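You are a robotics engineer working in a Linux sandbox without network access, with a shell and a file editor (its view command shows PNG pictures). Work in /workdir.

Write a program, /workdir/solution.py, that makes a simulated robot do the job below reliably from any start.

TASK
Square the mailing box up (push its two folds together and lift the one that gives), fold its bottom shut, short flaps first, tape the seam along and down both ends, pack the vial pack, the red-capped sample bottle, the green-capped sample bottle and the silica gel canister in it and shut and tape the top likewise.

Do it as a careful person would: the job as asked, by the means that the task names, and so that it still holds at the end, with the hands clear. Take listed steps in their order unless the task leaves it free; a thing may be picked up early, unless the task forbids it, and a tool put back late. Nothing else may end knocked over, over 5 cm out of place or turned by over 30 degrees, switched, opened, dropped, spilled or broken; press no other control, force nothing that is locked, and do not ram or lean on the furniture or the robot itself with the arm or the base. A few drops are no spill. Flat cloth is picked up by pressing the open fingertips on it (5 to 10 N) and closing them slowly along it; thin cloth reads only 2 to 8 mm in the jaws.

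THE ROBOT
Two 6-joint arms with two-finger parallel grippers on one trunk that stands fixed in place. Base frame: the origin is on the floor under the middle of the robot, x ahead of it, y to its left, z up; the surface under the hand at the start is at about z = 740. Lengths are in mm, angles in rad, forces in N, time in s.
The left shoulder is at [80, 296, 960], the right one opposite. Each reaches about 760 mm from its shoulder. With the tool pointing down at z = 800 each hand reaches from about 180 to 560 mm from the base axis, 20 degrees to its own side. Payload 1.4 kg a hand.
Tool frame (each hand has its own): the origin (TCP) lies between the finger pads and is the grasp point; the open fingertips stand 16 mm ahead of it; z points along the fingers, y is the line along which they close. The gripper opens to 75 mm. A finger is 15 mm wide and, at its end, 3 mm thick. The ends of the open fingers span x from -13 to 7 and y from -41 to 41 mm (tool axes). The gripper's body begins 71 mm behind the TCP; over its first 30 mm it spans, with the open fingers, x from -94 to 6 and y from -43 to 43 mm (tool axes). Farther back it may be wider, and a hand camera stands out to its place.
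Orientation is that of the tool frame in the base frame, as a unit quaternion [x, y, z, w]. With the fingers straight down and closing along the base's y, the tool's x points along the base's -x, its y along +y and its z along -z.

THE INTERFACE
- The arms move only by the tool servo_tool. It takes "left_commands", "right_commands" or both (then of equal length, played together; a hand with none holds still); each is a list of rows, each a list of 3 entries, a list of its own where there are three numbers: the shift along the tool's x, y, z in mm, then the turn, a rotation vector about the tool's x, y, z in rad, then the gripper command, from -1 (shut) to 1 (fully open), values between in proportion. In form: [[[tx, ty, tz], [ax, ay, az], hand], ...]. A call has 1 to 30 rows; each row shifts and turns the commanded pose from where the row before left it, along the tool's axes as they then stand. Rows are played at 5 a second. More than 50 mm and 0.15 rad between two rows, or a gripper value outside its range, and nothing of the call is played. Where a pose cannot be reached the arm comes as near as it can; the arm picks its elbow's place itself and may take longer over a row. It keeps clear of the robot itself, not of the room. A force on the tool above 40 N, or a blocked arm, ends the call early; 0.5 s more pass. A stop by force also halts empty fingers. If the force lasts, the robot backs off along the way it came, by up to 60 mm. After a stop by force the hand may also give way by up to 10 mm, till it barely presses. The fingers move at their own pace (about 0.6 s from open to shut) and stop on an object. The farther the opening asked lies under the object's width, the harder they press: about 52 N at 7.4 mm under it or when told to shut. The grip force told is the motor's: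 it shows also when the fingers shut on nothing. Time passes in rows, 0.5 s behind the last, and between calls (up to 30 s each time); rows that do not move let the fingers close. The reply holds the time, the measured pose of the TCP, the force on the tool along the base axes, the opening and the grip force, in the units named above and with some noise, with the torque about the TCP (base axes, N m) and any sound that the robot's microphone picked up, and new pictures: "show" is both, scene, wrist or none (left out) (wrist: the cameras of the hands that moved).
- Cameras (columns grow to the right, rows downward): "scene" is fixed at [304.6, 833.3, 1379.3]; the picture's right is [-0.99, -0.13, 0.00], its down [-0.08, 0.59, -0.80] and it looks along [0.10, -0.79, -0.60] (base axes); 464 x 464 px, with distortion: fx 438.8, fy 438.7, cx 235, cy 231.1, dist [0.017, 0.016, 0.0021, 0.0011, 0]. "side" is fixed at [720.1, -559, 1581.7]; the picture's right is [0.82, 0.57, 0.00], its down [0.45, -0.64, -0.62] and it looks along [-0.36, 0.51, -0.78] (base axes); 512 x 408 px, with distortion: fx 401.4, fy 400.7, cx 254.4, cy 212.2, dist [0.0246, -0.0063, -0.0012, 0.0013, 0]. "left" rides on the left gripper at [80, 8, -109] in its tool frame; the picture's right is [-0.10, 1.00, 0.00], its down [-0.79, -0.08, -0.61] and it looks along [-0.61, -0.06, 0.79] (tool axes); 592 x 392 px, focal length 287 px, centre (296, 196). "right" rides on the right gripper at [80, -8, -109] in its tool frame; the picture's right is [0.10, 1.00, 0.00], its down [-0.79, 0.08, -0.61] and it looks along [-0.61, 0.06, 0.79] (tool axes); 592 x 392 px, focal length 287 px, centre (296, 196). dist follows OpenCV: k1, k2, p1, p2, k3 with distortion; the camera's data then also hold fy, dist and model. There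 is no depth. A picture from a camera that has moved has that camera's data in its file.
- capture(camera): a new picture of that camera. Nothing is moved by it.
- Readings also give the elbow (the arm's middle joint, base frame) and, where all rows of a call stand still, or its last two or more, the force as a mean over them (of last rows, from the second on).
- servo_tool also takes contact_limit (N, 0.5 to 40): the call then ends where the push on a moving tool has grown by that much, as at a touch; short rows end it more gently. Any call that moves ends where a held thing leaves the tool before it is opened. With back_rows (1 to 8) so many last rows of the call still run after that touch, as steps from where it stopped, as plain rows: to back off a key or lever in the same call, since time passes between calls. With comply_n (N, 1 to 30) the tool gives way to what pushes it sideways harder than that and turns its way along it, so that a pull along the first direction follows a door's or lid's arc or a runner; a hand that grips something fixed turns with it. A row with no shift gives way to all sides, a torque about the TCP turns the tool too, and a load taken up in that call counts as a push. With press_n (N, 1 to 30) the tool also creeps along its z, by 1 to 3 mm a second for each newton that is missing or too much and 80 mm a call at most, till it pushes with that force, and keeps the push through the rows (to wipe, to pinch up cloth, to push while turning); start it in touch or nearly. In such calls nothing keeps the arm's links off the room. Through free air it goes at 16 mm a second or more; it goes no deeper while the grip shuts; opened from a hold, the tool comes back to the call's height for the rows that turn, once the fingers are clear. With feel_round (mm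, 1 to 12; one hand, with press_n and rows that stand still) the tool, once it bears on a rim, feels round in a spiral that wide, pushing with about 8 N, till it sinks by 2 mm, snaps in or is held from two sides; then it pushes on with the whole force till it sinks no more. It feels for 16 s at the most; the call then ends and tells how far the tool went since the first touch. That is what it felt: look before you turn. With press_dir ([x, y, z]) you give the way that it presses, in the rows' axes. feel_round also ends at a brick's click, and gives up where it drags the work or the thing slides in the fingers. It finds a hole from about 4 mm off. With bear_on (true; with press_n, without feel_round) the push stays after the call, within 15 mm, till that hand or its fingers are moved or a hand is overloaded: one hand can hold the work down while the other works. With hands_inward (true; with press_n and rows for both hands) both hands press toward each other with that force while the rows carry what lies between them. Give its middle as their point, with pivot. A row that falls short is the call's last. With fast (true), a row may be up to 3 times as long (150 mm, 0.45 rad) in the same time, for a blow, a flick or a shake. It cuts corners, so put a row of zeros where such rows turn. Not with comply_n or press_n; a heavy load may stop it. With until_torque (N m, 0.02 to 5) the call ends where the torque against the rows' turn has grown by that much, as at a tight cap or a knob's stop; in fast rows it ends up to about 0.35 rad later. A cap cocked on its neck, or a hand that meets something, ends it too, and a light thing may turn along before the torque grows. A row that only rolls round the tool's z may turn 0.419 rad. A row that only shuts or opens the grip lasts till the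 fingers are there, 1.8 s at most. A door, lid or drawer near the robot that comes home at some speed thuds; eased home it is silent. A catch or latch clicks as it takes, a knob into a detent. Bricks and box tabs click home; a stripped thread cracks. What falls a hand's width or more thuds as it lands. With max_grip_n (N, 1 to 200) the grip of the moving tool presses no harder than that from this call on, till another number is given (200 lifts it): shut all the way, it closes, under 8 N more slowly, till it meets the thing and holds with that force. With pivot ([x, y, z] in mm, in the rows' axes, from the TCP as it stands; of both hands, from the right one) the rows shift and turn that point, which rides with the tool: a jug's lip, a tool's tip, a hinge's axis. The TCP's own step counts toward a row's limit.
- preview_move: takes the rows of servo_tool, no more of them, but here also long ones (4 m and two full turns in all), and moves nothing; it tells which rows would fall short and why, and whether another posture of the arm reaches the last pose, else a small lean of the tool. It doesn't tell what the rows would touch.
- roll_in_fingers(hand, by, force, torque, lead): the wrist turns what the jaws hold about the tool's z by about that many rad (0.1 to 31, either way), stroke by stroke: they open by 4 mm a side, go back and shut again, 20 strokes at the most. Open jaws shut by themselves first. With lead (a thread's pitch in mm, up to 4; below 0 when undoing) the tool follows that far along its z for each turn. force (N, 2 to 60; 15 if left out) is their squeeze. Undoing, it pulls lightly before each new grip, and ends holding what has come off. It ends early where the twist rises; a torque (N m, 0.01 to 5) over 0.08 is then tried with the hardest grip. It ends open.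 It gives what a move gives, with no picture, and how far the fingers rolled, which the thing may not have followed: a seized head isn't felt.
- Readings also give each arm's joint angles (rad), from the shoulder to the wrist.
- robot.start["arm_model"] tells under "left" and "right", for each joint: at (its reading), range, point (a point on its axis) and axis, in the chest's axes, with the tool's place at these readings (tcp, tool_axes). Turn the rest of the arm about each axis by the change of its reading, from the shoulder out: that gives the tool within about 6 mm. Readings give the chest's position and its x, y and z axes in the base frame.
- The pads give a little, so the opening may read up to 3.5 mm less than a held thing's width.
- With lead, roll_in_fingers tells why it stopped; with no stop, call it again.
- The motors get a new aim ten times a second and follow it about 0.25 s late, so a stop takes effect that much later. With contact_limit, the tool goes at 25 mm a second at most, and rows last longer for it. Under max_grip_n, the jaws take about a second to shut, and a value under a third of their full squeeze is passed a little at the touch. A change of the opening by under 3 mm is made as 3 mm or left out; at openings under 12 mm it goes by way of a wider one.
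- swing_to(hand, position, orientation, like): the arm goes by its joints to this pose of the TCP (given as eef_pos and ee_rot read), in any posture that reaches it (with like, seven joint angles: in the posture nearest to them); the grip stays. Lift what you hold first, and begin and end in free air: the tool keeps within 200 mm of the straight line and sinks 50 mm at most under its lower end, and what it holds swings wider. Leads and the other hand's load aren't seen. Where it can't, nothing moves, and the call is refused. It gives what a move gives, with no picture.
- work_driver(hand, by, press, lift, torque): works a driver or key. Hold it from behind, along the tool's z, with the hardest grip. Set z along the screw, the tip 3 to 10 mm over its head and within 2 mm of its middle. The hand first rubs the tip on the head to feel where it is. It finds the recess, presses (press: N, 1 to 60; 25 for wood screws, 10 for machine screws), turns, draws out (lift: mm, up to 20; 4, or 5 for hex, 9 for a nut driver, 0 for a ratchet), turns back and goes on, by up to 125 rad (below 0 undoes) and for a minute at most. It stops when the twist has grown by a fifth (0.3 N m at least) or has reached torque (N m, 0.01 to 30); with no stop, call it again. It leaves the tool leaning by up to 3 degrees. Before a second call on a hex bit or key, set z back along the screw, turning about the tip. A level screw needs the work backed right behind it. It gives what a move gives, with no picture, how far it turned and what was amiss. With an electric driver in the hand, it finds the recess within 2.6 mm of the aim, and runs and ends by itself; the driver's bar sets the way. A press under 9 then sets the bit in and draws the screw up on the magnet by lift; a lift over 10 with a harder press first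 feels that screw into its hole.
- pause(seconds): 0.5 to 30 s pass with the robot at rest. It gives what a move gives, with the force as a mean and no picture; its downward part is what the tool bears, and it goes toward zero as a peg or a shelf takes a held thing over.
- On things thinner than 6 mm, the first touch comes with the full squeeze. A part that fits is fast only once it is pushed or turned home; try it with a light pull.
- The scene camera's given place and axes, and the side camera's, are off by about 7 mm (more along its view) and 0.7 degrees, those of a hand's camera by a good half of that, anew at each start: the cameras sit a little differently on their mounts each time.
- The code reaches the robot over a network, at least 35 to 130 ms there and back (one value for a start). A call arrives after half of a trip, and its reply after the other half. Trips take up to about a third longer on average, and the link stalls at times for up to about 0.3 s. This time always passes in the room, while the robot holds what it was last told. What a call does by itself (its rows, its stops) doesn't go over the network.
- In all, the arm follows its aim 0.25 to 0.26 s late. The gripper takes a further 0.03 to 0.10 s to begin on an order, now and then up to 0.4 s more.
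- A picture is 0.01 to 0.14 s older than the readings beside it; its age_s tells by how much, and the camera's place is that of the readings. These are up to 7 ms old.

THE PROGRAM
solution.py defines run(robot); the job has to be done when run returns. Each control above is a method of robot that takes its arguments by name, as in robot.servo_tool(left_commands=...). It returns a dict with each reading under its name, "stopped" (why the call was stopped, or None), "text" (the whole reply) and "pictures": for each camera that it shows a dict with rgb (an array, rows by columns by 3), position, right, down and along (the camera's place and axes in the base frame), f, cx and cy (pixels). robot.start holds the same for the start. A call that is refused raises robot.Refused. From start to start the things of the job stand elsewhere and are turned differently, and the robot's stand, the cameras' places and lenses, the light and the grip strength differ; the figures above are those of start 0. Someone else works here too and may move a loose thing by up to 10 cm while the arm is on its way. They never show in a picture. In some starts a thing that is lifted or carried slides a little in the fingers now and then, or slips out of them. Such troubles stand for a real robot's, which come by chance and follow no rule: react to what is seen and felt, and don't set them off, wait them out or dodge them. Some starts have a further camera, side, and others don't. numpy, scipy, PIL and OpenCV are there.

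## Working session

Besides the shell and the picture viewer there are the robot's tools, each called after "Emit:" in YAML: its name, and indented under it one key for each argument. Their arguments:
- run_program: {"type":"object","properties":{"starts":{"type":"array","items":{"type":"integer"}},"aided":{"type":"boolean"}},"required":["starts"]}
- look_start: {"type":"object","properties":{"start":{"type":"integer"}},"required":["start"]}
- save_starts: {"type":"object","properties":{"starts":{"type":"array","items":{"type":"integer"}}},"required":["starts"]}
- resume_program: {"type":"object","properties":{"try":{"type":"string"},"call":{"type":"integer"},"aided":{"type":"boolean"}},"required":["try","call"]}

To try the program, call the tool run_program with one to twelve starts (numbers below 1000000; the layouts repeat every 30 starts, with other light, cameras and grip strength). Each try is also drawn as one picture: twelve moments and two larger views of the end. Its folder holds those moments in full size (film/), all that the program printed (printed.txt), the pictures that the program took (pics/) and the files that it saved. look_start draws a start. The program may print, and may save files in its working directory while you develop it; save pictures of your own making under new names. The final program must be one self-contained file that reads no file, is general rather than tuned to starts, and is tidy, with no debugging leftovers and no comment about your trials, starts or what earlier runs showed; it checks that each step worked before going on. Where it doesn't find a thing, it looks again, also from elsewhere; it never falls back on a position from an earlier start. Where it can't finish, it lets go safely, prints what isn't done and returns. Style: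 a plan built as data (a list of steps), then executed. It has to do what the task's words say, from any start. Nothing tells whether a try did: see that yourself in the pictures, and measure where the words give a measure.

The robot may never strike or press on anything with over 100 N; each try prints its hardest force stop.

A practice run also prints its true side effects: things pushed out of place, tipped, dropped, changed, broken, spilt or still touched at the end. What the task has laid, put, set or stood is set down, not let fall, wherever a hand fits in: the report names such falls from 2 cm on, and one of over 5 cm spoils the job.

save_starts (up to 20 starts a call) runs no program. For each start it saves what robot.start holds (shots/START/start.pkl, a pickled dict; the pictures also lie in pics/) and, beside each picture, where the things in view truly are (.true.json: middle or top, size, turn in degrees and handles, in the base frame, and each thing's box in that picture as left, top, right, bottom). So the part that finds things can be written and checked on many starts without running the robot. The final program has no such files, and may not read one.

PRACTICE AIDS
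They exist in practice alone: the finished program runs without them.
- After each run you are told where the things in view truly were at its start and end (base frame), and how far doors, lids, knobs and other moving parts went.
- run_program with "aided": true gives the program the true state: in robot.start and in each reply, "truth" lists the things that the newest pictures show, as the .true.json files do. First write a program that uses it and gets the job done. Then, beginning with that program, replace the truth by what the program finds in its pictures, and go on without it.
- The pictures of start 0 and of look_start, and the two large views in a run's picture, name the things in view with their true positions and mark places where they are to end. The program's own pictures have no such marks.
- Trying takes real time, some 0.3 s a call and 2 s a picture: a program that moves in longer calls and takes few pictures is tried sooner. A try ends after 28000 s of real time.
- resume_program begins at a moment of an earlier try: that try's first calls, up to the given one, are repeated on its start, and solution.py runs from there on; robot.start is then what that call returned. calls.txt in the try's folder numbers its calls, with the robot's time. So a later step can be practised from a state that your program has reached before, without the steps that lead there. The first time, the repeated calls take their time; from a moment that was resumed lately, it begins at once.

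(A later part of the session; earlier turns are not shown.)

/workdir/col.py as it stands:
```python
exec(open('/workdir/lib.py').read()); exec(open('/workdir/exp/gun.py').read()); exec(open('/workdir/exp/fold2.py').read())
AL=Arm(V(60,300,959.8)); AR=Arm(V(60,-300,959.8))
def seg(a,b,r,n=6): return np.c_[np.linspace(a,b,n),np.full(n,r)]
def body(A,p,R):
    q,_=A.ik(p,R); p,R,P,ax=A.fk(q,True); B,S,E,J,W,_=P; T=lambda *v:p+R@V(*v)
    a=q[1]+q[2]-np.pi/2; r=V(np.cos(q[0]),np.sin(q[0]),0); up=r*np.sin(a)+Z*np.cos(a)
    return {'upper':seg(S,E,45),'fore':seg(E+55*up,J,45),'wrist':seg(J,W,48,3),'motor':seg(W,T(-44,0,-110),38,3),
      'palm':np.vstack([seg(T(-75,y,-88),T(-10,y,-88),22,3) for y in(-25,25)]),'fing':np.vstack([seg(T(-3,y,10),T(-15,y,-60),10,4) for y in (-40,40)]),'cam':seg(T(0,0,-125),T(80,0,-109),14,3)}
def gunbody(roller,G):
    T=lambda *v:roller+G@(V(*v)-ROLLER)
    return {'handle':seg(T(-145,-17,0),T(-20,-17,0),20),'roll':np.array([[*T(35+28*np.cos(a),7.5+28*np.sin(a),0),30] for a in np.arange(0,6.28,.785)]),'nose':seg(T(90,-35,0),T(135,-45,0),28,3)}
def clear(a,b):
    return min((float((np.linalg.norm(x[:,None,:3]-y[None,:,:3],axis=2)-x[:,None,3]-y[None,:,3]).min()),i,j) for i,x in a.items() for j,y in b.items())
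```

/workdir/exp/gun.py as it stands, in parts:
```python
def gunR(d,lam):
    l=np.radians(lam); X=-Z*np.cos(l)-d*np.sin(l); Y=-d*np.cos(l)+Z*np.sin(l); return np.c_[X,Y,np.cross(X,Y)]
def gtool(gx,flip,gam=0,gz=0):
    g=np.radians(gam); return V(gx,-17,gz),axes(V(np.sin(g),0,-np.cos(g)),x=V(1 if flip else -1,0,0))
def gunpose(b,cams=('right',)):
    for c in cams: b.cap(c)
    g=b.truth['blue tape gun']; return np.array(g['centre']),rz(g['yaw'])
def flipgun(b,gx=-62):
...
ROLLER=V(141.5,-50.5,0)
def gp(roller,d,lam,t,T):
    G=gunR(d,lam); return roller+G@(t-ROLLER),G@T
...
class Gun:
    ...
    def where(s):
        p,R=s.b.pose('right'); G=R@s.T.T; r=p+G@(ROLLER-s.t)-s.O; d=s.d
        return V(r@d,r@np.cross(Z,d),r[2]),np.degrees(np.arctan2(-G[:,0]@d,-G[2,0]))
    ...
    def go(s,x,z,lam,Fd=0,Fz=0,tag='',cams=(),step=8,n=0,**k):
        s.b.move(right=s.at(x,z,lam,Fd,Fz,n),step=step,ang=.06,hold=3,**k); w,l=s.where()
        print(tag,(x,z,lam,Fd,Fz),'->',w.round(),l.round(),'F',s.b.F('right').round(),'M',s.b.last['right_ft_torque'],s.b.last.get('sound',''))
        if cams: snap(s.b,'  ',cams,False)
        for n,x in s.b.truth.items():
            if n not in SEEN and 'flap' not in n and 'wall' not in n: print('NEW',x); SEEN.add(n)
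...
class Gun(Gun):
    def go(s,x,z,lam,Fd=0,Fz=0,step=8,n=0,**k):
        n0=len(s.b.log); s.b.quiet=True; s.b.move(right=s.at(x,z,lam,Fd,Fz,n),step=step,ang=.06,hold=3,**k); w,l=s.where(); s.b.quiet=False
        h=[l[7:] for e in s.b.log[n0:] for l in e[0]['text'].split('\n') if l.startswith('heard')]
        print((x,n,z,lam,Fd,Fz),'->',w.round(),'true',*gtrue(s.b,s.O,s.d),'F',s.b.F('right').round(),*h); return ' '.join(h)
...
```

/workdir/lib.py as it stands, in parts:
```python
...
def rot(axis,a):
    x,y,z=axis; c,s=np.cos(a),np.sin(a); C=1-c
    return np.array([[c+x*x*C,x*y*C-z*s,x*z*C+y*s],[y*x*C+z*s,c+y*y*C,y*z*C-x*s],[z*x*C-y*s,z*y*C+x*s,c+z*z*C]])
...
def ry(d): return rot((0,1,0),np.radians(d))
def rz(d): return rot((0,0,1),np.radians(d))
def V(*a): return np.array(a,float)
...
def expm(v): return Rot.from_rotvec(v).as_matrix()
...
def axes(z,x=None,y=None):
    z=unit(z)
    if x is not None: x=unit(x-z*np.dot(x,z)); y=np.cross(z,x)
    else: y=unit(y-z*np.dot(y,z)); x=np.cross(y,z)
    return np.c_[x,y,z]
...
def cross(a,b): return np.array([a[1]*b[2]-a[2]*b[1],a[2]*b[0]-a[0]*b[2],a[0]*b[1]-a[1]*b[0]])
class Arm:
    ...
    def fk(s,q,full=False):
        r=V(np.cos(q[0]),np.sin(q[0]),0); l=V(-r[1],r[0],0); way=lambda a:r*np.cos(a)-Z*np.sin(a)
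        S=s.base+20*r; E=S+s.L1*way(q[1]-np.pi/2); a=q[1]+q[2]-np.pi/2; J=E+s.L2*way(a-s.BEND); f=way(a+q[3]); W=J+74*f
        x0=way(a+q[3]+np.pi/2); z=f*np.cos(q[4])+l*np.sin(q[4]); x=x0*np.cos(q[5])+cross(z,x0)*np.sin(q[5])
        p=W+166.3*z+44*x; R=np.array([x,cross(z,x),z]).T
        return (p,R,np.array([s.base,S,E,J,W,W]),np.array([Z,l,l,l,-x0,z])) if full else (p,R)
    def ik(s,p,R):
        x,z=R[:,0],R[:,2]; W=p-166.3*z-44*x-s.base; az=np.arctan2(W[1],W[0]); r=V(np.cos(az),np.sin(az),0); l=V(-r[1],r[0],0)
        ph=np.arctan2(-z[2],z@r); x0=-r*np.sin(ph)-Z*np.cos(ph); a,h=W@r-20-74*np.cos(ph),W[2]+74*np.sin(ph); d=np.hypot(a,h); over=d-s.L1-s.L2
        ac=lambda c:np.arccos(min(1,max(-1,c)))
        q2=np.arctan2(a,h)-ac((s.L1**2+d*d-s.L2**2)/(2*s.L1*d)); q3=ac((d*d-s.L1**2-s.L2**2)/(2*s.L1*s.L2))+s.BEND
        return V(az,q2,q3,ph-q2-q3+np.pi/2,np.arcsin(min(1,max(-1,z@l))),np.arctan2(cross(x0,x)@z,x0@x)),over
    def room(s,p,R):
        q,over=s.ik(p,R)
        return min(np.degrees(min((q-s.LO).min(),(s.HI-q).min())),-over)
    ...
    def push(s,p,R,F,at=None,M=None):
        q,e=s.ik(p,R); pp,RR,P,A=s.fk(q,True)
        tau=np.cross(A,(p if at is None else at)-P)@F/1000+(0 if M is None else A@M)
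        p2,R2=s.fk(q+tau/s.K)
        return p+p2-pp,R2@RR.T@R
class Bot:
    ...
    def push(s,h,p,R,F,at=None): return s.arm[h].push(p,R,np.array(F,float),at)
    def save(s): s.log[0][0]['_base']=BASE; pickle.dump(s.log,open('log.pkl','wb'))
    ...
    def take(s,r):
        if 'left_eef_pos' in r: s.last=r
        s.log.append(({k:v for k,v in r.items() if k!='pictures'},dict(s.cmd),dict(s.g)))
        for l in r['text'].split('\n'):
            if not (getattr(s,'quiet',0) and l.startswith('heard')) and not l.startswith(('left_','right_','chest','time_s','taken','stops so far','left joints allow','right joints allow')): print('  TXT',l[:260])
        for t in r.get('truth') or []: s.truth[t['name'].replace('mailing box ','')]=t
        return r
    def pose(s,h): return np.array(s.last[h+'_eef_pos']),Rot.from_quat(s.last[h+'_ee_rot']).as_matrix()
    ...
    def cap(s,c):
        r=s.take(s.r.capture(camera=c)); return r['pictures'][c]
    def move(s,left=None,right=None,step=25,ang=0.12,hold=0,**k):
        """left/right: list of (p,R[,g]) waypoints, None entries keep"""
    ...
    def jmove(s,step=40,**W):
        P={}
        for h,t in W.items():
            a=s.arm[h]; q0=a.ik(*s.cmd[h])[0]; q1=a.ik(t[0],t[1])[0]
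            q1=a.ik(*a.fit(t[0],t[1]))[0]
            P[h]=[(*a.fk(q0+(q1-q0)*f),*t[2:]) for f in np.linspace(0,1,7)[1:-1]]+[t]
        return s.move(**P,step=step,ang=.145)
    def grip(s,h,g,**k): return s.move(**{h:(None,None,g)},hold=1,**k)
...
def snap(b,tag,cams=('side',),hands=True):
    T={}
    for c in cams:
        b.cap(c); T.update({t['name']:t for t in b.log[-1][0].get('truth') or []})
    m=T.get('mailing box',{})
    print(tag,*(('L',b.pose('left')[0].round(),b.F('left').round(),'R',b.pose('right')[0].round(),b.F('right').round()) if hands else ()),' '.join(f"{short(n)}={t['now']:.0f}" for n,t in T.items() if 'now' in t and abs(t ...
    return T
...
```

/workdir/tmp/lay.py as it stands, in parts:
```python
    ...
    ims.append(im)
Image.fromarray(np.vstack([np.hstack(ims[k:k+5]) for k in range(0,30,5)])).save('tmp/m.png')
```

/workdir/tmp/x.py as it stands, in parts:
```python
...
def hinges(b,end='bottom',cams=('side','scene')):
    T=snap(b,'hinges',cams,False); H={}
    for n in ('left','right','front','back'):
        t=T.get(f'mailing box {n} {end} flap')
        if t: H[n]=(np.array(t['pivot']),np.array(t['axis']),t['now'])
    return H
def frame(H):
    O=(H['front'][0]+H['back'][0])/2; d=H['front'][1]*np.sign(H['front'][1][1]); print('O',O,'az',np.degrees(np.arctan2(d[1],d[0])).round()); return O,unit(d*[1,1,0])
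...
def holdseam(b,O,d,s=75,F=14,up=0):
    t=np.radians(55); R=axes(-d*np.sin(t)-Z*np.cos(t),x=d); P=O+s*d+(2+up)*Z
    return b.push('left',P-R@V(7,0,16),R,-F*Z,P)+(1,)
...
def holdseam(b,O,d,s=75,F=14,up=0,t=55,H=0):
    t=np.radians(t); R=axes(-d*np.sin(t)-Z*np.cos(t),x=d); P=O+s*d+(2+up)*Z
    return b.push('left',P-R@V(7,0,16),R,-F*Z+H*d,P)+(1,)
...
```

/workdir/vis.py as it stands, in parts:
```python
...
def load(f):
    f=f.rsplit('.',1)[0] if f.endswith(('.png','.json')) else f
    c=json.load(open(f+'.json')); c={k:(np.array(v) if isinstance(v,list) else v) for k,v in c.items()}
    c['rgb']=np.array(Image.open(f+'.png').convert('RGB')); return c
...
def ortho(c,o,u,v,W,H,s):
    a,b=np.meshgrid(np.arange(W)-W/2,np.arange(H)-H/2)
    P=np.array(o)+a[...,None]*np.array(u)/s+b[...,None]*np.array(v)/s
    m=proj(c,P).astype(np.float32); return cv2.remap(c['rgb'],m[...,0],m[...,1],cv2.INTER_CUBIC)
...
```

```bash
cd /workdir; cat > tmp/a.py <<'E'
exec(open('col.py').read())
import itertools
t,T=gtool(-62,1)
def study(az,O):
    d=rz(az)@V(1,0,0); n=np.cross(Z,d)
    path=[(-134,-55,-42),(-134,0,-40),(-60,14,0),(0,14,5),(60,14,10),(110,14,45),(134,-55,48),(134,-55,20),(170,-40,20)]
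    P=[gp(O+x*d+z*Z,d,l,t,T) for x,z,l in path]; rr=[AR.room(*p) for p in P]
    B=[{**body(AR,*p),**gunbody(O+x*d+z*Z,gunR(d,l))} for p,(x,z,l) in zip(P,path)]
    far=max((v[:,0]+v[:,3]).max() for b in B[:2] for k,v in b.items() if k in('roll','nose'))
    trunk=min((np.hypot(v[:,0],v[:,1])-v[:,3]).min() for b in B for v in b.values())
    best=(-999,)
    for s,lean,hd,xs in itertools.product((-20,30,70),(20,35,50),(-90,-60,-30,0),(1,-1)):
        h=rz(hd)@d; R=axes(-h*np.sin(np.radians(lean))-Z*np.cos(np.radians(lean)),x=h*xs); p=O+s*d-66*n-R@V(0,0,16); r=AL.room(p,R)
        if r<3: continue
        bl=body(AL,p,R); bl['fing']=seg(p+R@V(-3,0,10),p+R@V(-15,0,-60),12,4)
        c=min(clear(bl,b) for b in B[3:]); best=max(best,(min(c[0],60)+min(r,20)*.2,round(c[0]),c[1:],s,lean,hd,xs,round(r)))
    print(az,O[:2].round(),'roomR',np.round([min(rr[:2]),min(rr[2:5]),min(rr[5:])]),'far',round(far),'trunk',round(trunk),best[1:])
for az in (115,125,135,145):
    for O in (V(400,-40,927),V(400,-120,927),V(450,-40,927),V(450,-120,927),V(450,-120,845)): study(az,O)
E
python3 tmp/a.py
```

```text
115 [400. -40.] roomR [29. 46. 31.] far 547 trunk 57 (-16, ('fore', 'handle'), 70, 35, -30, 1, 30)
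115 [ 400. -120.] roomR [31. 42. 33.] far 547 trunk 64 (-22, ('fore', 'handle'), 70, 50, -30, 1, 44)
115 [450. -40.] roomR [33. 54. 37.] far 597 trunk 86 (-26, ('fore', 'handle'), 30, 35, 0, 1, 43)
115 [ 450. -120.] roomR [36. 49. 39.] far 597 trunk 100 (-8, ('fore', 'handle'), 70, 50, -30, -1, 5)
115 [ 450. -120.] roomR [20. 33. 22.] far 597 trunk 100 (-2, ('fore', 'handle'), 70, 50, -30, -1, 5)
125 [400. -40.] roomR [34. 48. 38.] far 588 trunk 40 (-6, ('fore', 'handle'), 70, 35, -30, 1, 40)
125 [ 400. -120.] roomR [28. 42. 33.] far 588 trunk 43 (24, ('upper', 'handle'), 70, 50, -60, -1, 20)
125 [450. -40.] roomR [40. 55. 41.] far 638 trunk 75 (-4, ('fore', 'handle'), 70, 50, -30, -1, 4)
125 [ 450. -120.] roomR [31. 47. 36.] far 638 trunk 86 (-2, ('fore', 'handle'), 70, 50, -30, 1, 48)
125 [ 450. -120.] roomR [29. 32. 15.] far 638 trunk 86 (20, ('upper', 'handle'), 70, 50, -60, -1, 18)
135 [400. -40.] roomR [32. 48. 36.] far 625 trunk 25 (24, ('upper', 'handle'), 70, 50, -60, -1, 31)
135 [ 400. -120.] roomR [23. 41. 26.] far 625 trunk 31 (38, ('fing', 'nose'), 30, 50, -60, -1, 13)
135 [450. -40.] roomR [33. 54. 37.] far 675 trunk 64 (18, ('upper', 'handle'), 70, 50, -60, -1, 22)
135 [ 450. -120.] roomR [25. 42. 30.] far 675 trunk 79 (38, ('fing', 'nose'), 30, 50, -60, -1, 16)
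135 [ 450. -120.] roomR [25. 30.  8.] far 675 trunk 79 (38, ('fing', 'nose'), 30, 50, -60, -1, 16)
145 [400. -40.] roomR [26. 45. 32.] far 656 trunk 15 (38, ('fing', 'nose'), 30, 50, -60, -1, 12)
145 [ 400. -120.] roomR [17. 31. 17.] far 656 trunk 53 (37, ('fing', 'nose'), 70, 50, -90, -1, 9)
145 [450. -40.] roomR [27. 44. 34.] far 706 trunk 65 (38, ('fing', 'nose'), 30, 50, -60, -1, 15)
145 [ 450. -120.] roomR [19. 31. 18.] far 706 trunk 94 (31, ('palm', 'roll'), 30, 50, -60, 1, 42)
145 [ 450. -120.] roomR [19. 31.  3.] far 706 trunk 94 (37, ('fing', 'nose'), 70, 50, -90, -1, 5)
```

```bash
cd /workdir; cat > tmp/a.py <<'E'
import sys,glob,os; sys.path.insert(0,'.'); from vis import *
ims=[]; sc=.27
for s in range(30):
    acc=None
    for cam in ('side','scene'):
        fs=glob.glob(f'shots/{s}/pics/*_{cam}.png')
        if not fs: continue
        c=load(fs[0]); im=ortho(c,(500,-50,740),(0,-1,0),(-1,0,0),310,240,sc)
        acc=im if acc is None else np.where(acc.sum(2,keepdims=True)>0,acc,im)
    acc=np.ascontiguousarray(acc)
    P=lambda x,y:(int(155-(y+50)*sc),int(120-(x-500)*sc))
    for x in (300,500,700): cv2.line(acc,P(x,500),P(x,470),(0,255,0)); cv2.line(acc,P(x,-590),P(x,-620),(0,255,0))
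    cv2.polylines(acc,[np.array([P(470,-245),P(590,-125),P(420,45),P(300,-75)])],True,(255,0,0)); cv2.circle(acc,P(660,-300),8,(255,0,255))
    cv2.putText(acc,str(s),(2,14),0,.5,(255,255,0),2); ims.append(acc)
Image.fromarray(np.vstack([np.hstack(ims[i:i+5]) for i in range(0,30,5)])).save('tmp/m.png')
E
python3 tmp/a.py
```

```text
(no output)
```

View /workdir/tmp/m.png

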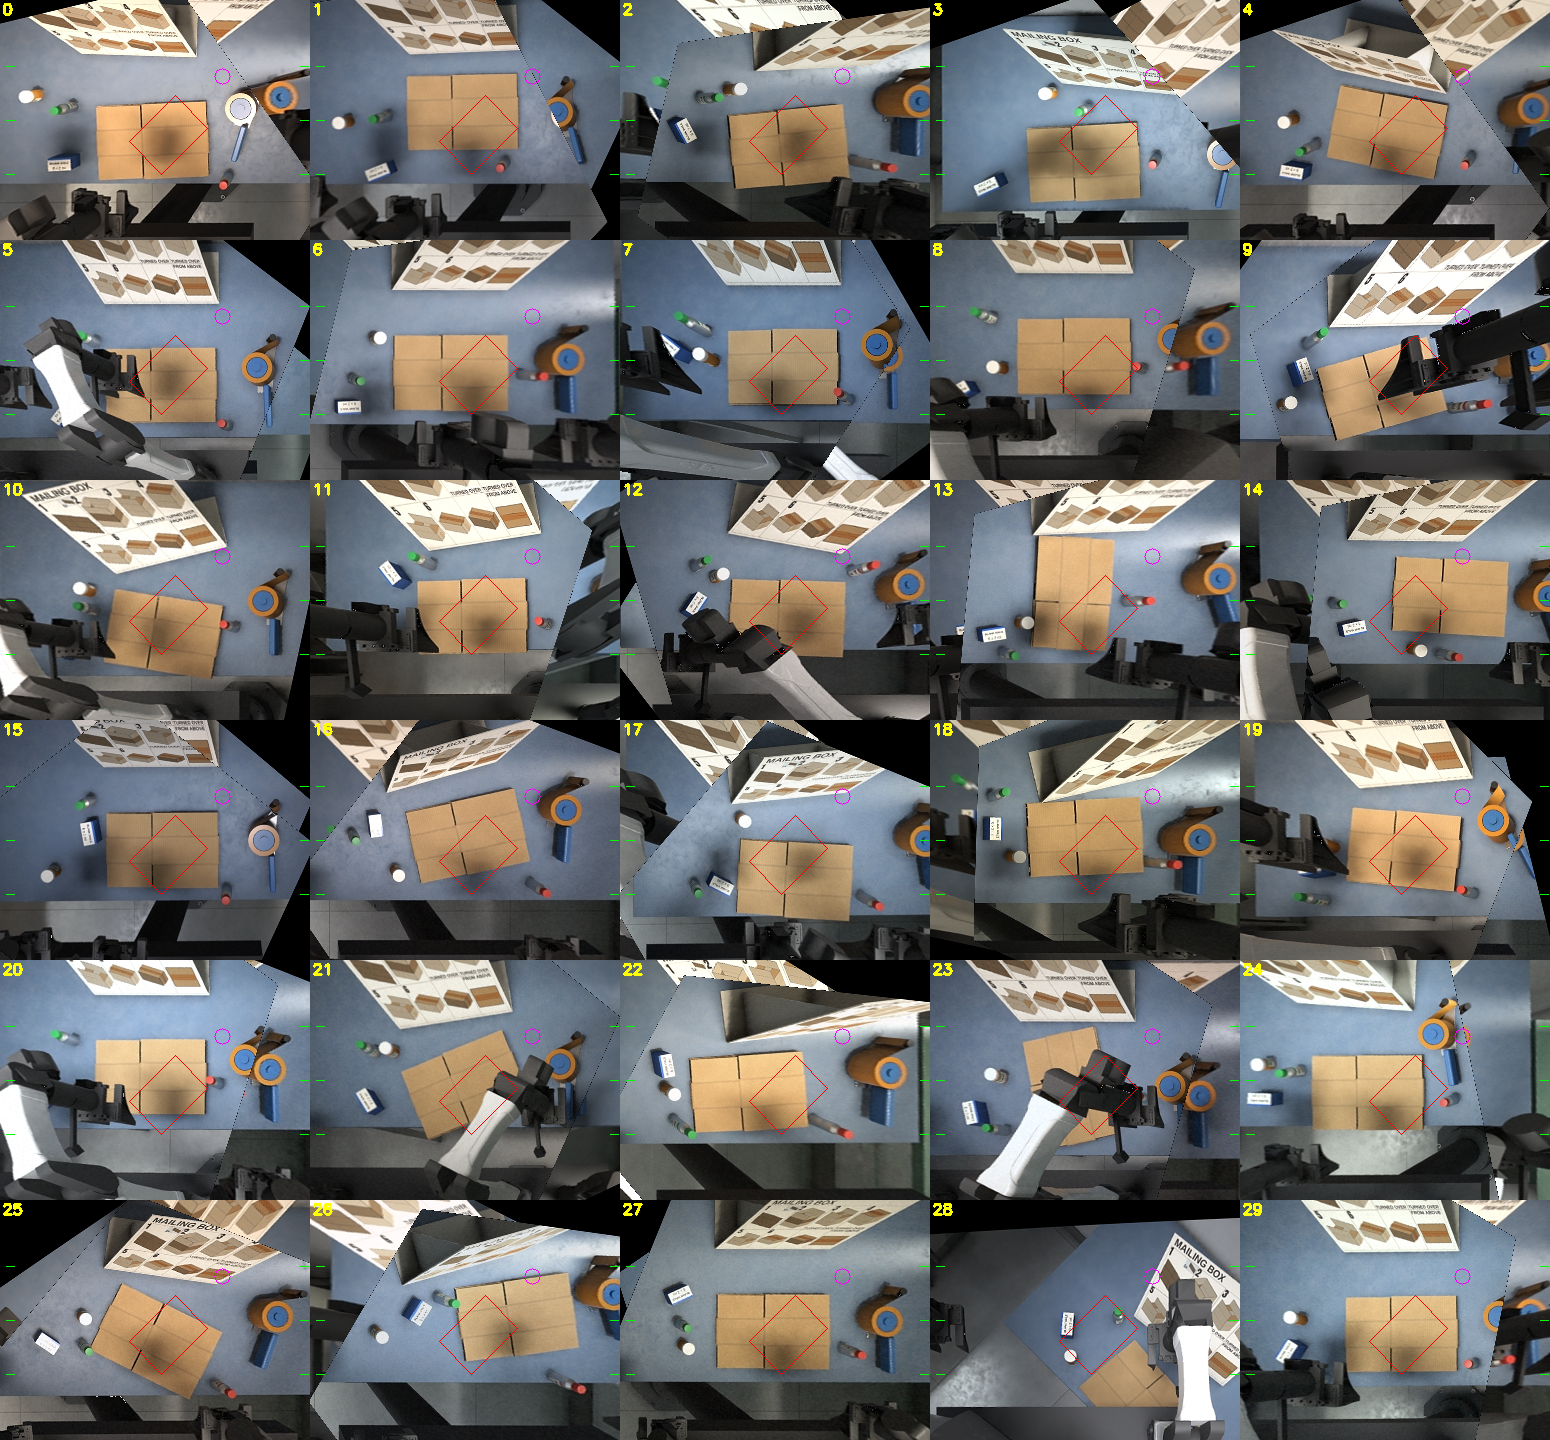

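```bash
cd /workdir; ls shots/21/pics; python3 - <<'E'
import json,glob
j=json.load(open(glob.glob('shots/21/pics/*right.true.json')[0])); print({k:(v if not isinstance(v,list) else len(v)) for k,v in j.items()})
for t in [v for v in j.values() if isinstance(v,list)][0][:5]: print(t)
import pickle
s=pickle.load(open('shots/21/start.pkl','rb')); print(list(s)); print({k:(v if k!='rgb' else v.shape) for k,v in s['pictures']['right'].items()})
import collections
for n in range(30):
    s=pickle.load(open(f'shots/{n}/start.pkl','rb')); P=s['pictures']
    print(n,[ (k,P[k]['rgb'].shape[1::-1],round(P[k]['f'])) for k in P if k!='left'],[round(x) for x in P['scene']['position']], 'dist' in P['right']) if n<10 else 0
E
```

```text
000_left.json
000_left.png
000_left.true.json
000_right.json
000_right.png
000_right.true.json
000_scene.json
000_scene.png
000_scene.true.json
000_side.json
000_side.png
000_side.true.json
{'time_s': 0.0, 'things': 10}
{'name': 'mailing box', 'centre': [441.0, 33.0, 742.0], 'size': [240.0, 101.0, 4.0], 'yaw': -68.0, 'tilt': 0, 'foot_top_z': [740.0, 743.0]}
{'name': 'vial pack', 'centre': [408.0, 296.0, 759.0], 'size': [80.0, 45.0, 38.0], 'yaw': 31.0, 'tilt': 0, 'foot_top_z': [740.0, 778.0]}
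{'name': 'mailing box inside', 'top': [399.0, 17.0, 828.0], 'size': [228.0, 158.0], 'yaw': -68.0}
{'name': 'red-capped sample bottle', 'centre': [475.0, -305.0, 775.0], 'size': [38.0, 38.0, 70.0], 'yaw': 94.0, 'tilt': 0, 'foot_top_z': [740.0, 810.0], 'box': [358, 195, 365, 227]}
{'name': 'green-capped sample bottle', 'centre': [596.0, 288.0, 775.0], 'size': [38.0, 38.0, 70.0], 'yaw': -62.0, 'tilt': 0, 'foot_top_z': [740.0, 810.0]}
['stopped', 'text', 'time_s', 'left_eef_pos', 'left_ee_rot', 'left_contact_force', 'left_ft_torque', 'left_width', 'left_grip_force', 'left_joint angles', 'left_elbow', 'right_eef_pos', 'right_ee_rot', 'right_contact_force', 'right_ft_torque', 'right_width', 'right_grip_force', 'right_joint angles', 'right_elbow', 'chest position', 'chest axes', 'pictures', 'arm_model']
{'position': array([ 202.6, -436.6, 1090.3]), 'right': array([-0.0944,  0.9954, -0.0128]), 'down': array([0.7867, 0.0825, 0.6118]), 'along': array([ 0.61  ,  0.0477, -0.7909]), 'f': 286.9, 'cx': 296.0, 'cy': 196.0, 'age_s': 0.033, 'rgb': (392, 592, 3)}
0 [('scene', (464, 464), 439), ('right', (592, 392), 287), ('side', (512, 408), 401)] [305, 833, 1379] False
1 [('scene', (464, 464), 620), ('right', (592, 392), 287), ('side', (512, 408), 402)] [-13, -891, 2190] False
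2 [('scene', (464, 464), 387), ('right', (592, 392), 287), ('side', (512, 408), 525)] [235, -778, 1344] False
3 [('scene', (464, 464), 502), ('right', (592, 392), 287), ('side', (512, 408), 383)] [174, 644, 1503] False
4 [('scene', (464, 464), 481), ('right', (592, 392), 287), ('side', (512, 408), 558)] [290, 709, 1560] False
5 [('scene', (464, 464), 403), ('right', (592, 392), 287), ('side', (512, 408), 558)] [754, -401, 1646] False
6 [('scene', (464, 464), 454), ('right', (592, 392), 287), ('side', (512, 408), 423)] [329, -625, 1484] False
7 [('scene', (464, 464), 369), ('right', (592, 392), 287), ('side', (512, 408), 478)] [318, 18, 1868] False
8 [('scene', (464, 464), 422), ('right', (592, 392), 287), ('side', (512, 408), 426)] [345, 843, 1424] False
9 [('scene', (464, 464), 620), ('right', (592, 392), 287), ('side', (512, 408), 540)] [-416, 1110, 1888] False
```

```bash
cd /workdir; cat > tmp/a.py <<'E'
exec(open('col.py').read())
rng=np.random.default_rng(1); t,T=gtool(-50,0)
def ok(q):
    p,R=AR.fk(q); G=R@T.T; B={**body(AR,p,R),**gunbody(p+G@(ROLLER-t),G)}; A=np.vstack([v for k,v in B.items() if k!='upper'])
    own={k:B[k] for k in('upper','fore')}; g={k:B[k] for k in('roll','nose','handle','cam','palm')}
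    return (A[:,2]-A[:,3]).min()>850 and (A[:,0]+A[:,3]).max()<640 and (A[:,1]+A[:,3]).max()<120 and (A[:,1]-A[:,3]).min()>-700 and (np.vstack(list(g.values()))[:,0]).min()>200 and clear(own,g)[0]>30 and AR.room(p,R)>8
q=AR.ik(V(420,-400,930),D)[0]; print(ok(q)); Q=[]
while len(Q)<36:
    q2=np.radians(rng.uniform([-25,-30,50,-60,-70,-100],[45,50,140,80,70,100]))
    if np.abs(q2-q).max()<1.9 and all(ok(q+(q2-q)*f) for f in np.linspace(1,0.1,8)): q=q2; Q.append(np.degrees(q).round().astype(int).tolist())
open('exp/e18.py','w').write('Q='+str(Q)+'''
def main(b):
    b.jmove(left=(V(250,520,950),rz(45)@D),right=(V(380,-430,960),D,1)); c,G=gunpose(b); t,T=gtool(-50,0)
    b.move(right=[(c+G@t+60*Z,G@T),(c+G@t,G@T)],step=15); b.grip('right',-1); b.cap('right')
    b.move(right=[(c+G@t+100*Z,G@T),(V(420,-400,930),D)],step=15); out=[]
    for q in Q:
        b.jmove(right=b.arm['right'].fk(np.radians(q))); b.move(right=(None,None),hold=3); out.append((b.pose('right'),b.truth['blue tape gun'],b.last['right_joint angles'],b.cmd['right']))
    pickle.dump(out,open('cal.pkl','wb'))
''')
E
python3 tmp/a.py; cat exp/fold2.py exp/gun.py exp/e18.py > tmp/x.py; ./mk tmp/x.py
```

```text
True
```

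Emit:
run_program:
  starts: [0,5,15]
  aided: true

```text
start 0: the program ran to its end; ended at 191 s after 78 calls; force stops 0; side effects: post gun is still touched; picture: runs/040_start0/film.png
truly, at the start (base frame, mm): mailing box middle [427.0, 32.0, 742.0], turned -87.0 degrees; vial pack middle [358.0, 258.0, 759.0], turned -87.0 degrees; mailing box inside top [383.0, 30.0, 828.0], turned -87.0 degrees; red-capped sample bottle middle [301.0, -331.0, 775.0], turned -74.0 degrees; green-capped sample bottle middle [554.0, 244.0, 775.0], turned 61.0 degrees; silica gel canister middle [598.0, 375.0, 761.0], turned -93.0 degrees; mailing box back bottom flap middle [341.0, -142.0, 752.0], turned to 0.0 degrees (shut 90.0, open 0.0); mailing box right bottom flap middle [347.0, -177.0, 745.0], turned to -0.0 degrees (shut 90.0, open 0.0); mailing box back wall middle [435.0, -138.0, 752.0], turned to 178.0 degrees (shut 90.0, open 0.0); mailing box right wall middle [437.0, -173.0, 745.0], turned to 2.0 degrees (shut 90.0, open 0.0); mailing box front bottom flap middle [333.0, 28.0, 742.0], turned to 0.0 degrees (shut 90.0, open 0.0); mailing box left bottom flap middle [336.0, 63.0, 749.0], turned to 0.0 degrees (shut 90.0, open 0.0); mailing box left wall middle [426.0, 67.0, 749.0], turned to 2.0 degrees (shut 90.0, open 0.0); mailing box back top flap middle [529.0, -133.0, 752.0], turned to 0.0 degrees (shut 90.0, open 0.0); mailing box right top flap middle [527.0, -169.0, 745.0], turned to -0.0 degrees (shut 90.0, open 0.0); mailing box front top flap middle [521.0, 36.0, 742.0], turned to 0.0 degrees (shut 90.0, open 0.0)
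truly, at the end (base frame, mm): mailing box middle [427.0, 32.0, 742.0], turned -87.0 degrees; vial pack middle [358.0, 258.0, 759.0], turned -87.0 degrees; mailing box inside top [383.0, 30.0, 828.0], turned -87.0 degrees; red-capped sample bottle middle [301.0, -331.0, 775.0], turned -74.0 degrees; green-capped sample bottle middle [554.0, 244.0, 775.0], turned 61.0 degrees; silica gel canister middle [598.0, 375.0, 761.0], turned -93.0 degrees; blue tape gun middle [442.0, -56.0, 1418.0], turned -60.0 degrees
truly, parts that move: mailing box back bottom flap turns from 90 (shut) to 0 (open) degrees: 0 at the start, 0 to 0 on the way, 0 at the end; mailing box right bottom flap turns from 90 (shut) to 0 (open) degrees: -0 at the start, -0 to -0 on the way, -0 at the end; mailing box back wall turns from 90 (shut) to 0 (open) degrees: 178 at the start, 178 to 178 on the way, 178 at the end; mailing box right wall turns from 90 (shut) to 0 (open) degrees: 2 at the start, 2 to 2 on the way, 2 at the end; mailing box front bottom flap turns from 90 (shut) to 0 (open) degrees: 0 at the start, 0 to 0 on the way, 0 at the end; mailing box left bottom flap turns from 90 (shut) to 0 (open) degrees: 0 at the start, 0 to 0 on the way, 0 at the end; mailing box left wall turns from 90 (shut) to 0 (open) degrees: 2 at the start, 2 to 2 on the way, 2 at the end; mailing box back top flap turns from 90 (shut) to 0 (open) degrees: 0 at the start, 0 to 0 on the way, 0 at the end

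start 5: the program ran to its end; ended at 185 s after 78 calls; force stops 0; side effects: post gun is still touched; picture: runs/040_start5/film.png
truly, at the start (base frame, mm): mailing box middle [410.0, 5.0, 742.0], turned -90.0 degrees; vial pack middle [299.0, 258.0, 759.0], turned 142.0 degrees; mailing box inside top [365.0, 5.0, 828.0], turned -90.0 degrees; red-capped sample bottle middle [260.0, -325.0, 775.0], turned 106.0 degrees; green-capped sample bottle middle [569.0, 166.0, 775.0], turned 134.0 degrees; silica gel canister middle [525.0, 257.0, 761.0], turned -102.0 degrees; mailing box back bottom flap middle [316.0, -165.0, 752.0], turned to 0.0 degrees (shut 90.0, open 0.0); mailing box right bottom flap middle [320.0, -200.0, 745.0], turned to -0.0 degrees (shut 90.0, open 0.0); mailing box back wall middle [410.0, -165.0, 752.0], turned to 178.0 degrees (shut 90.0, open 0.0); mailing box left bottom flap middle [320.0, 40.0, 749.0], turned to 0.0 degrees (shut 90.0, open 0.0); mailing box front bottom flap middle [316.0, 5.0, 742.0], turned to 0.0 degrees (shut 90.0, open 0.0); mailing box right wall middle [410.0, -200.0, 745.0], turned to 2.0 degrees (shut 90.0, open 0.0); mailing box left wall middle [410.0, 40.0, 749.0], turned to 2.0 degrees (shut 90.0, open 0.0); mailing box back top flap middle [504.0, -165.0, 752.0], turned to 0.0 degrees (shut 90.0, open 0.0); mailing box right top flap middle [500.0, -200.0, 745.0], turned to -0.0 degrees (shut 90.0, open 0.0); mailing box front top flap middle [504.0, 5.0, 742.0], turned to 0.0 degrees (shut 90.0, open 0.0)
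truly, at the end (base frame, mm): mailing box middle [410.0, 5.0, 742.0], turned -90.0 degrees; vial pack middle [299.0, 258.0, 759.0], turned 142.0 degrees; mailing box inside top [365.0, 5.0, 828.0], turned -90.0 degrees; red-capped sample bottle middle [260.0, -325.0, 775.0], turned 106.0 degrees; green-capped sample bottle middle [569.0, 166.0, 775.0], turned 134.0 degrees; silica gel canister middle [525.0, 257.0, 761.0], turned -102.0 degrees; blue tape gun middle [441.0, -46.0, 1421.0], turned -45.0 degrees
truly, parts that move: mailing box back bottom flap turns from 90 (shut) to 0 (open) degrees: 0 at the start, 0 to 0 on the way, 0 at the end; mailing box right bottom flap turns from 90 (shut) to 0 (open) degrees: -0 at the start, -0 to -0 on the way, -0 at the end; mailing box back wall turns from 90 (shut) to 0 (open) degrees: 178 at the start, 178 to 178 on the way, 178 at the end; mailing box left bottom flap turns from 90 (shut) to 0 (open) degrees: 0 at the start, 0 to 0 on the way, 0 at the end; mailing box front bottom flap turns from 90 (shut) to 0 (open) degrees: 0 at the start, 0 to 0 on the way, 0 at the end; mailing box right wall turns from 90 (shut) to 0 (open) degrees: 2 at the start, 2 to 2 on the way, 2 at the end; mailing box left wall turns from 90 (shut) to 0 (open) degrees: 2 at the start, 2 to 2 on the way, 2 at the end; mailing box back top flap turns from 90 (shut) to 0 (open) degrees: 0 at the start, 0 to 0 on the way, 0 at the end

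start 15: the program ran to its end; ended at 185 s after 78 calls; force stops 0; side effects: post gun is still touched; picture: runs/040_start15/film.png
truly, at the start (base frame, mm): mailing box middle [460.0, 5.0, 742.0], turned -90.0 degrees; vial pack middle [532.0, 170.0, 759.0], turned -170.0 degrees; mailing box inside top [415.0, 5.0, 828.0], turned -90.0 degrees; red-capped sample bottle middle [312.0, -313.0, 775.0], turned -61.0 degrees; green-capped sample bottle middle [638.0, 181.0, 775.0], turned -172.0 degrees; silica gel canister middle [385.0, 313.0, 761.0], turned 95.0 degrees; mailing box back bottom flap middle [366.0, -165.0, 752.0], turned to 0.0 degrees (shut 90.0, open 0.0); mailing box front bottom flap middle [366.0, 5.0, 742.0], turned to 0.0 degrees (shut 90.0, open 0.0); mailing box left bottom flap middle [370.0, 40.0, 749.0], turned to 0.0 degrees (shut 90.0, open 0.0); mailing box right bottom flap middle [370.0, -200.0, 745.0], turned to -0.0 degrees (shut 90.0, open 0.0); mailing box back wall middle [460.0, -165.0, 752.0], turned to 178.0 degrees (shut 90.0, open 0.0); mailing box left wall middle [460.0, 40.0, 749.0], turned to 2.0 degrees (shut 90.0, open 0.0); mailing box right wall middle [460.0, -200.0, 745.0], turned to 2.0 degrees (shut 90.0, open 0.0); mailing box left top flap middle [550.0, 40.0, 749.0], turned to 0.0 degrees (shut 90.0, open 0.0); mailing box back top flap middle [554.0, -165.0, 752.0], turned to 0.0 degrees (shut 90.0, open 0.0); mailing box front top flap middle [554.0, 5.0, 742.0], turned to 0.0 degrees (shut 90.0, open 0.0)
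truly, at the end (base frame, mm): mailing box middle [460.0, 5.0, 742.0], turned -90.0 degrees; vial pack middle [532.0, 170.0, 759.0], turned -170.0 degrees; mailing box inside top [415.0, 5.0, 828.0], turned -90.0 degrees; red-capped sample bottle middle [312.0, -313.0, 775.0], turned -61.0 degrees; green-capped sample bottle middle [638.0, 181.0, 775.0], turned -172.0 degrees; silica gel canister middle [385.0, 313.0, 761.0], turned 95.0 degrees; blue tape gun middle [444.0, -59.0, 1415.0], turned -57.0 degrees
truly, parts that move: mailing box back bottom flap turns from 90 (shut) to 0 (open) degrees: 0 at the start, 0 to 0 on the way, 0 at the end; mailing box front bottom flap turns from 90 (shut) to 0 (open) degrees: 0 at the start, 0 to 0 on the way, 0 at the end; mailing box left bottom flap turns from 90 (shut) to 0 (open) degrees: 0 at the start, 0 to 0 on the way, 0 at the end; mailing box right bottom flap turns from 90 (shut) to 0 (open) degrees: -0 at the start, -0 to -0 on the way, -0 at the end; mailing box back wall turns from 90 (shut) to 0 (open) degrees: 178 at the start, 178 to 178 on the way, 178 at the end; mailing box left wall turns from 90 (shut) to 0 (open) degrees: 2 at the start, 2 to 2 on the way, 2 at the end; mailing box right wall turns from 90 (shut) to 0 (open) degrees: 2 at the start, 2 to 2 on the way, 2 at the end; mailing box left top flap turns from 90 (shut) to 0 (open) degrees: 0 at the start, 0 to 0 on the way, 0 at the end
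```

```bash
cd /workdir; cat > tmp/a.py <<'E'
exec(open('col.py').read())
from scipy.optimize import least_squares
np.set_printoptions(precision=2)
t0,T0=gtool(-50,0)
def taus(q):
    p,R,P,A=AR.fk(q,True); G=R@T0.T
    gun=np.cross(A,p+G@(V(20,-5,-5)-t0)-P)@(-4.6*Z)/1000
    hand=np.cross(A,p+R@V(-40,0,-95)-P)@(-8*Z)/1000; mid=np.cross(A,P[3]-P)@(-8*Z)/1000; mid[3:]=0
    return gun+hand+mid
for s in (0,5,15):
    C=pickle.load(open(f'runs/040_start{s}/cal.pkl','rb')); Q=np.array([AR.ik(*c[0])[0] for c in C]); TA=np.array([taus(q) for q in Q]); dQ=np.sign(np.diff(np.vstack([AR.ik(V(420,-400,930),D)[0],Q]),axis=0))
    def res(x,on):
        out=[]; x=x*on
        for c,q,ta,dq in zip(C,Q,TA,dQ):
            e=np.radians(x[6:12]+x[12:18]*ta+x[18:24]*np.tanh(ta/.08)+x[24:30]*dq); p,R=AR.fk(q+e); p0,R0=AR.fk(q); p=p-p0+c[0][0]; R=R@R0.T@c[0][1]
            G=R@expm(np.radians(x[3:6]))@T0.T; cc=p-G@t0+R@x[:3]; t=c[1]; hz=np.hypot(*G[:2,0])
            out.append(np.r_[cc-t['centre'],cc+G@V(-94,-16.8,0)-t['handles'][0],(np.degrees(np.arccos(G[2,2]))-t['tilt'])*1.2,((np.degrees(np.arctan2(G[1,0],G[0,0]))-t['yaw']+180)%360-180)*hz*1.2])
        return np.r_[np.ravel(out),x*.05]
    for k in (6,12,18,24,30):
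        on=np.arange(30)<k; r=least_squares(res,np.zeros(30),args=(on,)); E=r.fun[:-30].reshape(-1,8)
        print(s,k,'rms',np.sqrt((E[:,:3]**2).sum(1).mean()).round(1),np.sqrt((E[:,6:]**2).mean()).round(2))
    print(r.x.reshape(5,6))
E
python3 tmp/a.py
```

```text
0 6 rms 10.6 2.1
0 12 rms 3.8 0.57
0 18 rms 3.4 0.48
0 24 rms 3.4 0.47
0 30 rms 3.0 0.48
[[-4.55  0.08  8.43 -0.35 -1.62  0.55]
 [ 1.03  0.73 -0.57  1.04 -2.96  0.63]
 [-0.   -0.02  0.06  0.44  0.27  2.63]
 [ 0.    0.73 -0.57  0.16  0.24 -0.49]
 [-0.22  0.02  0.04 -0.03 -0.05 -0.06]]
5 6 rms 8.4 4.37
5 12 rms 4.7 4.4
5 18 rms 4.7 4.37
5 24 rms 4.7 4.36
5 30 rms 4.4 4.31
[[-1.8  -0.23  6.41  1.24  1.19  0.09]
 [ 0.67  0.37 -1.17  2.7  -2.09 -0.13]
 [-0.    0.03  0.28 -0.72  1.1   4.06]
 [ 0.    0.37 -1.17  0.21 -0.01 -1.13]
 [-0.22 -0.12 -0.1  -0.13 -0.31 -0.21]]
15 6 rms 12.1 1.88
15 12 rms 4.7 0.63
15 18 rms 4.0 0.6
15 24 rms 3.9 0.6
15 30 rms 3.2 0.63
[[-1.37  0.32  9.09  0.45 -1.5   0.8 ]
 [-0.42  0.94 -0.77  1.24  0.37  1.05]
 [ 0.   -0.04  0.08  0.72  0.59  6.45]
 [ 0.    0.94 -0.77 -0.    0.16 -1.06]
 [-0.32 -0.04  0.04 -0.12 -0.09 -0.06]]
```

```bash
cd /workdir
sed -n '/^def main/,$p' runs/029_start0/solution.py | grep -v RESUME | cut -c1-260; tail -1 runs/029_start0/solution.py; tail -1 runs/028_start0/solution.py;  sed -n '/^def main/,$p' runs/028_start0/solution.py | grep -v RESUME | cut -c1-260
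```

```text
def main(b):
    H=hinges(b); O,d=frame(H)
    b.move(left=(b.cmd['left'][0]*[1,1,0]+1045*Z+120*d,None),right=[(b.cmd['right'][0]*[1,1,0]+1030*Z-40*d,None),(V(380,-330,1020),None)])
    for side in (1,-1):
        rollflap(b,O,d,side); H=hinges(b); O,d=frame(H)
    t,T=flipgun(b)
    b.jmove(right=(V(450,-400,1050),rz(20)@ry(-60)@D))
    p,R,g=holdseam(b,O,d,75,0,75); b.jmove(left=(p+70*d,R,g)); b.move(left=(p,R)); snap(b,'above')
    for up,F in ((30,3),(10,6),(0,14)): b.move(left=holdseam(b,O,d,75,F,up),step=8,hold=1); snap(b,'hold')
    b.jmove(right=gpush(b,O-190*d-50*Z,d,-10,t,T)); grep(b,'',t,T)
    H=hinges(b); O,d=frame(H)

BASE=129
BASE=129
BASE=129
def main(b):
    H=hinges(b); O,d=frame(H)
    longpair(b,O,d)
    H=hinges(b); O,d=frame(H)
    b.move(right=(V(380,-330,1020),None))
    t,T=flipgun(b)
    b.jmove(right=(V(450,-400,1050),rz(20)@ry(-60)@D))
    b.move(left=holdseam(b,O,d,75,0,65)); snap(b,'above')
    for up,F in ((30,3),(10,6),(0,14)): b.move(left=holdseam(b,O,d,75,F,up),step=8,hold=1); snap(b,'hold')
    b.jmove(right=gpush(b,O-190*d-50*Z,d,-10,t,T)); grep(b,'',t,T)
    H=hinges(b); O,d=frame(H)

BASE=129
```

```bash
cd /workdir; cat >> exp/fold2.py <<'E'
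def rollflap(b,O,d,side,top=78,pitch=20,V0=7,to=None):
    def at(th,back=0,F=0,lead=0,up=0):
        n=np.cross(Z,d)*side; hg=O-85*n; ax=np.cross(Z,n); a=np.radians(pitch); R0=axes(-d*np.cos(a)-Z*np.sin(a),x=-Z)
        M=rot(ax,np.radians(th)); R=rot(ax,np.radians(th+lead))@R0; p=hg+M@(102*d+58*Z)-back*R[:,2]+up*Z
        return b.push('left',p,R,-F*Z)
    b.jmove(left=at(0,60)+(0,)); b.move(left=at(0),step=12,hold=1); b.grip('left',-1); snap(b,'pinch',hands=False)
    if to is not None:
        O0,a0=O,np.degrees(np.arctan2(d[1],d[0])); W=[]
        for f in np.linspace(0,1,5): O=O0+(to[0]-O0)*f; d=rz(a0+(to[1]-a0)*f)@V(1,0,0); W.append(at(0,up=4))
        b.move(left=W+[at(0)],step=12,ang=.06,hold=2); O,d=frame(hinges(b))
    print([round(b.arm['left'].room(*at(th))) for th in range(0,91,15)])
    b.move(left=[at(th,0,V0,5) for th in (0,15,30,45,60,top)],step=8,ang=.08,hold=1); snap(b,f'w{b.last["left_width"]}',hands=False)
    b.take(b.r.pause(seconds=10))
    b.move(left=[at(60,0,3),at(46,0,1)],step=10,hold=1); b.grip('left',-.4); b.move(left=at(46,60),step=12)
def sidehold(b,O,d,F=20,up=0,s=30,n=-64,lean=45,hd=-60,xs=1,H=0,g=1):
    h=rz(hd)@d; R=axes(-h*np.sin(np.radians(lean))-Z*np.cos(np.radians(lean)),x=h*xs); P=O+s*d+n*np.cross(Z,d)+(2+up)*Z
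    return b.push('left',P-R@V(7*xs,0,16),R,-F*Z+H*d,P)+(g,)
E
cat > exp/e19.py <<'E'
def main(b):
    H=hinges(b); O,d=frame(H)
    b.move(left=(b.cmd['left'][0]*[1,1,0]+1045*Z+120*d,None),right=[(b.cmd['right'][0]*[1,1,0]+1030*Z-40*d,None),(V(380,-400,1020),None)])
    rollflap(b,O,d,1,to=(V(445,-105,O[2]),135)); O,d=frame(hinges(b))
    rollflap(b,O,d,-1); O,d=frame(hinges(b))
    t,T=flipgun(b)
    b.jmove(right=(V(450,-450,1080),rz(20)@ry(-60)@D))
    p,R,g=holdseam(b,O,d,75,0,75); b.jmove(left=(p+70*d,R,g)); b.move(left=(p,R))
    for up,F in ((30,3),(10,6),(0,14)): b.move(left=holdseam(b,O,d,75,F,up),step=8,hold=1)
    b.move(left=[holdseam(b,O,d,80,14,0,40),holdseam(b,O,d,85,20,0,30,-3)],step=10,hold=2)
    O,d=frame(hinges(b)); g=Gun(b,O,d); b.jmove(right=g.at(-175,20,-35)); g.go(-160,-55,-40,step=20)
E
cat exp/fold2.py exp/gun.py exp/e19.py > tmp/x.py; ./mk tmp/x.py 26 129
```

```text
/workdir/runs/026_start0 None 129 195.0 s capture
```

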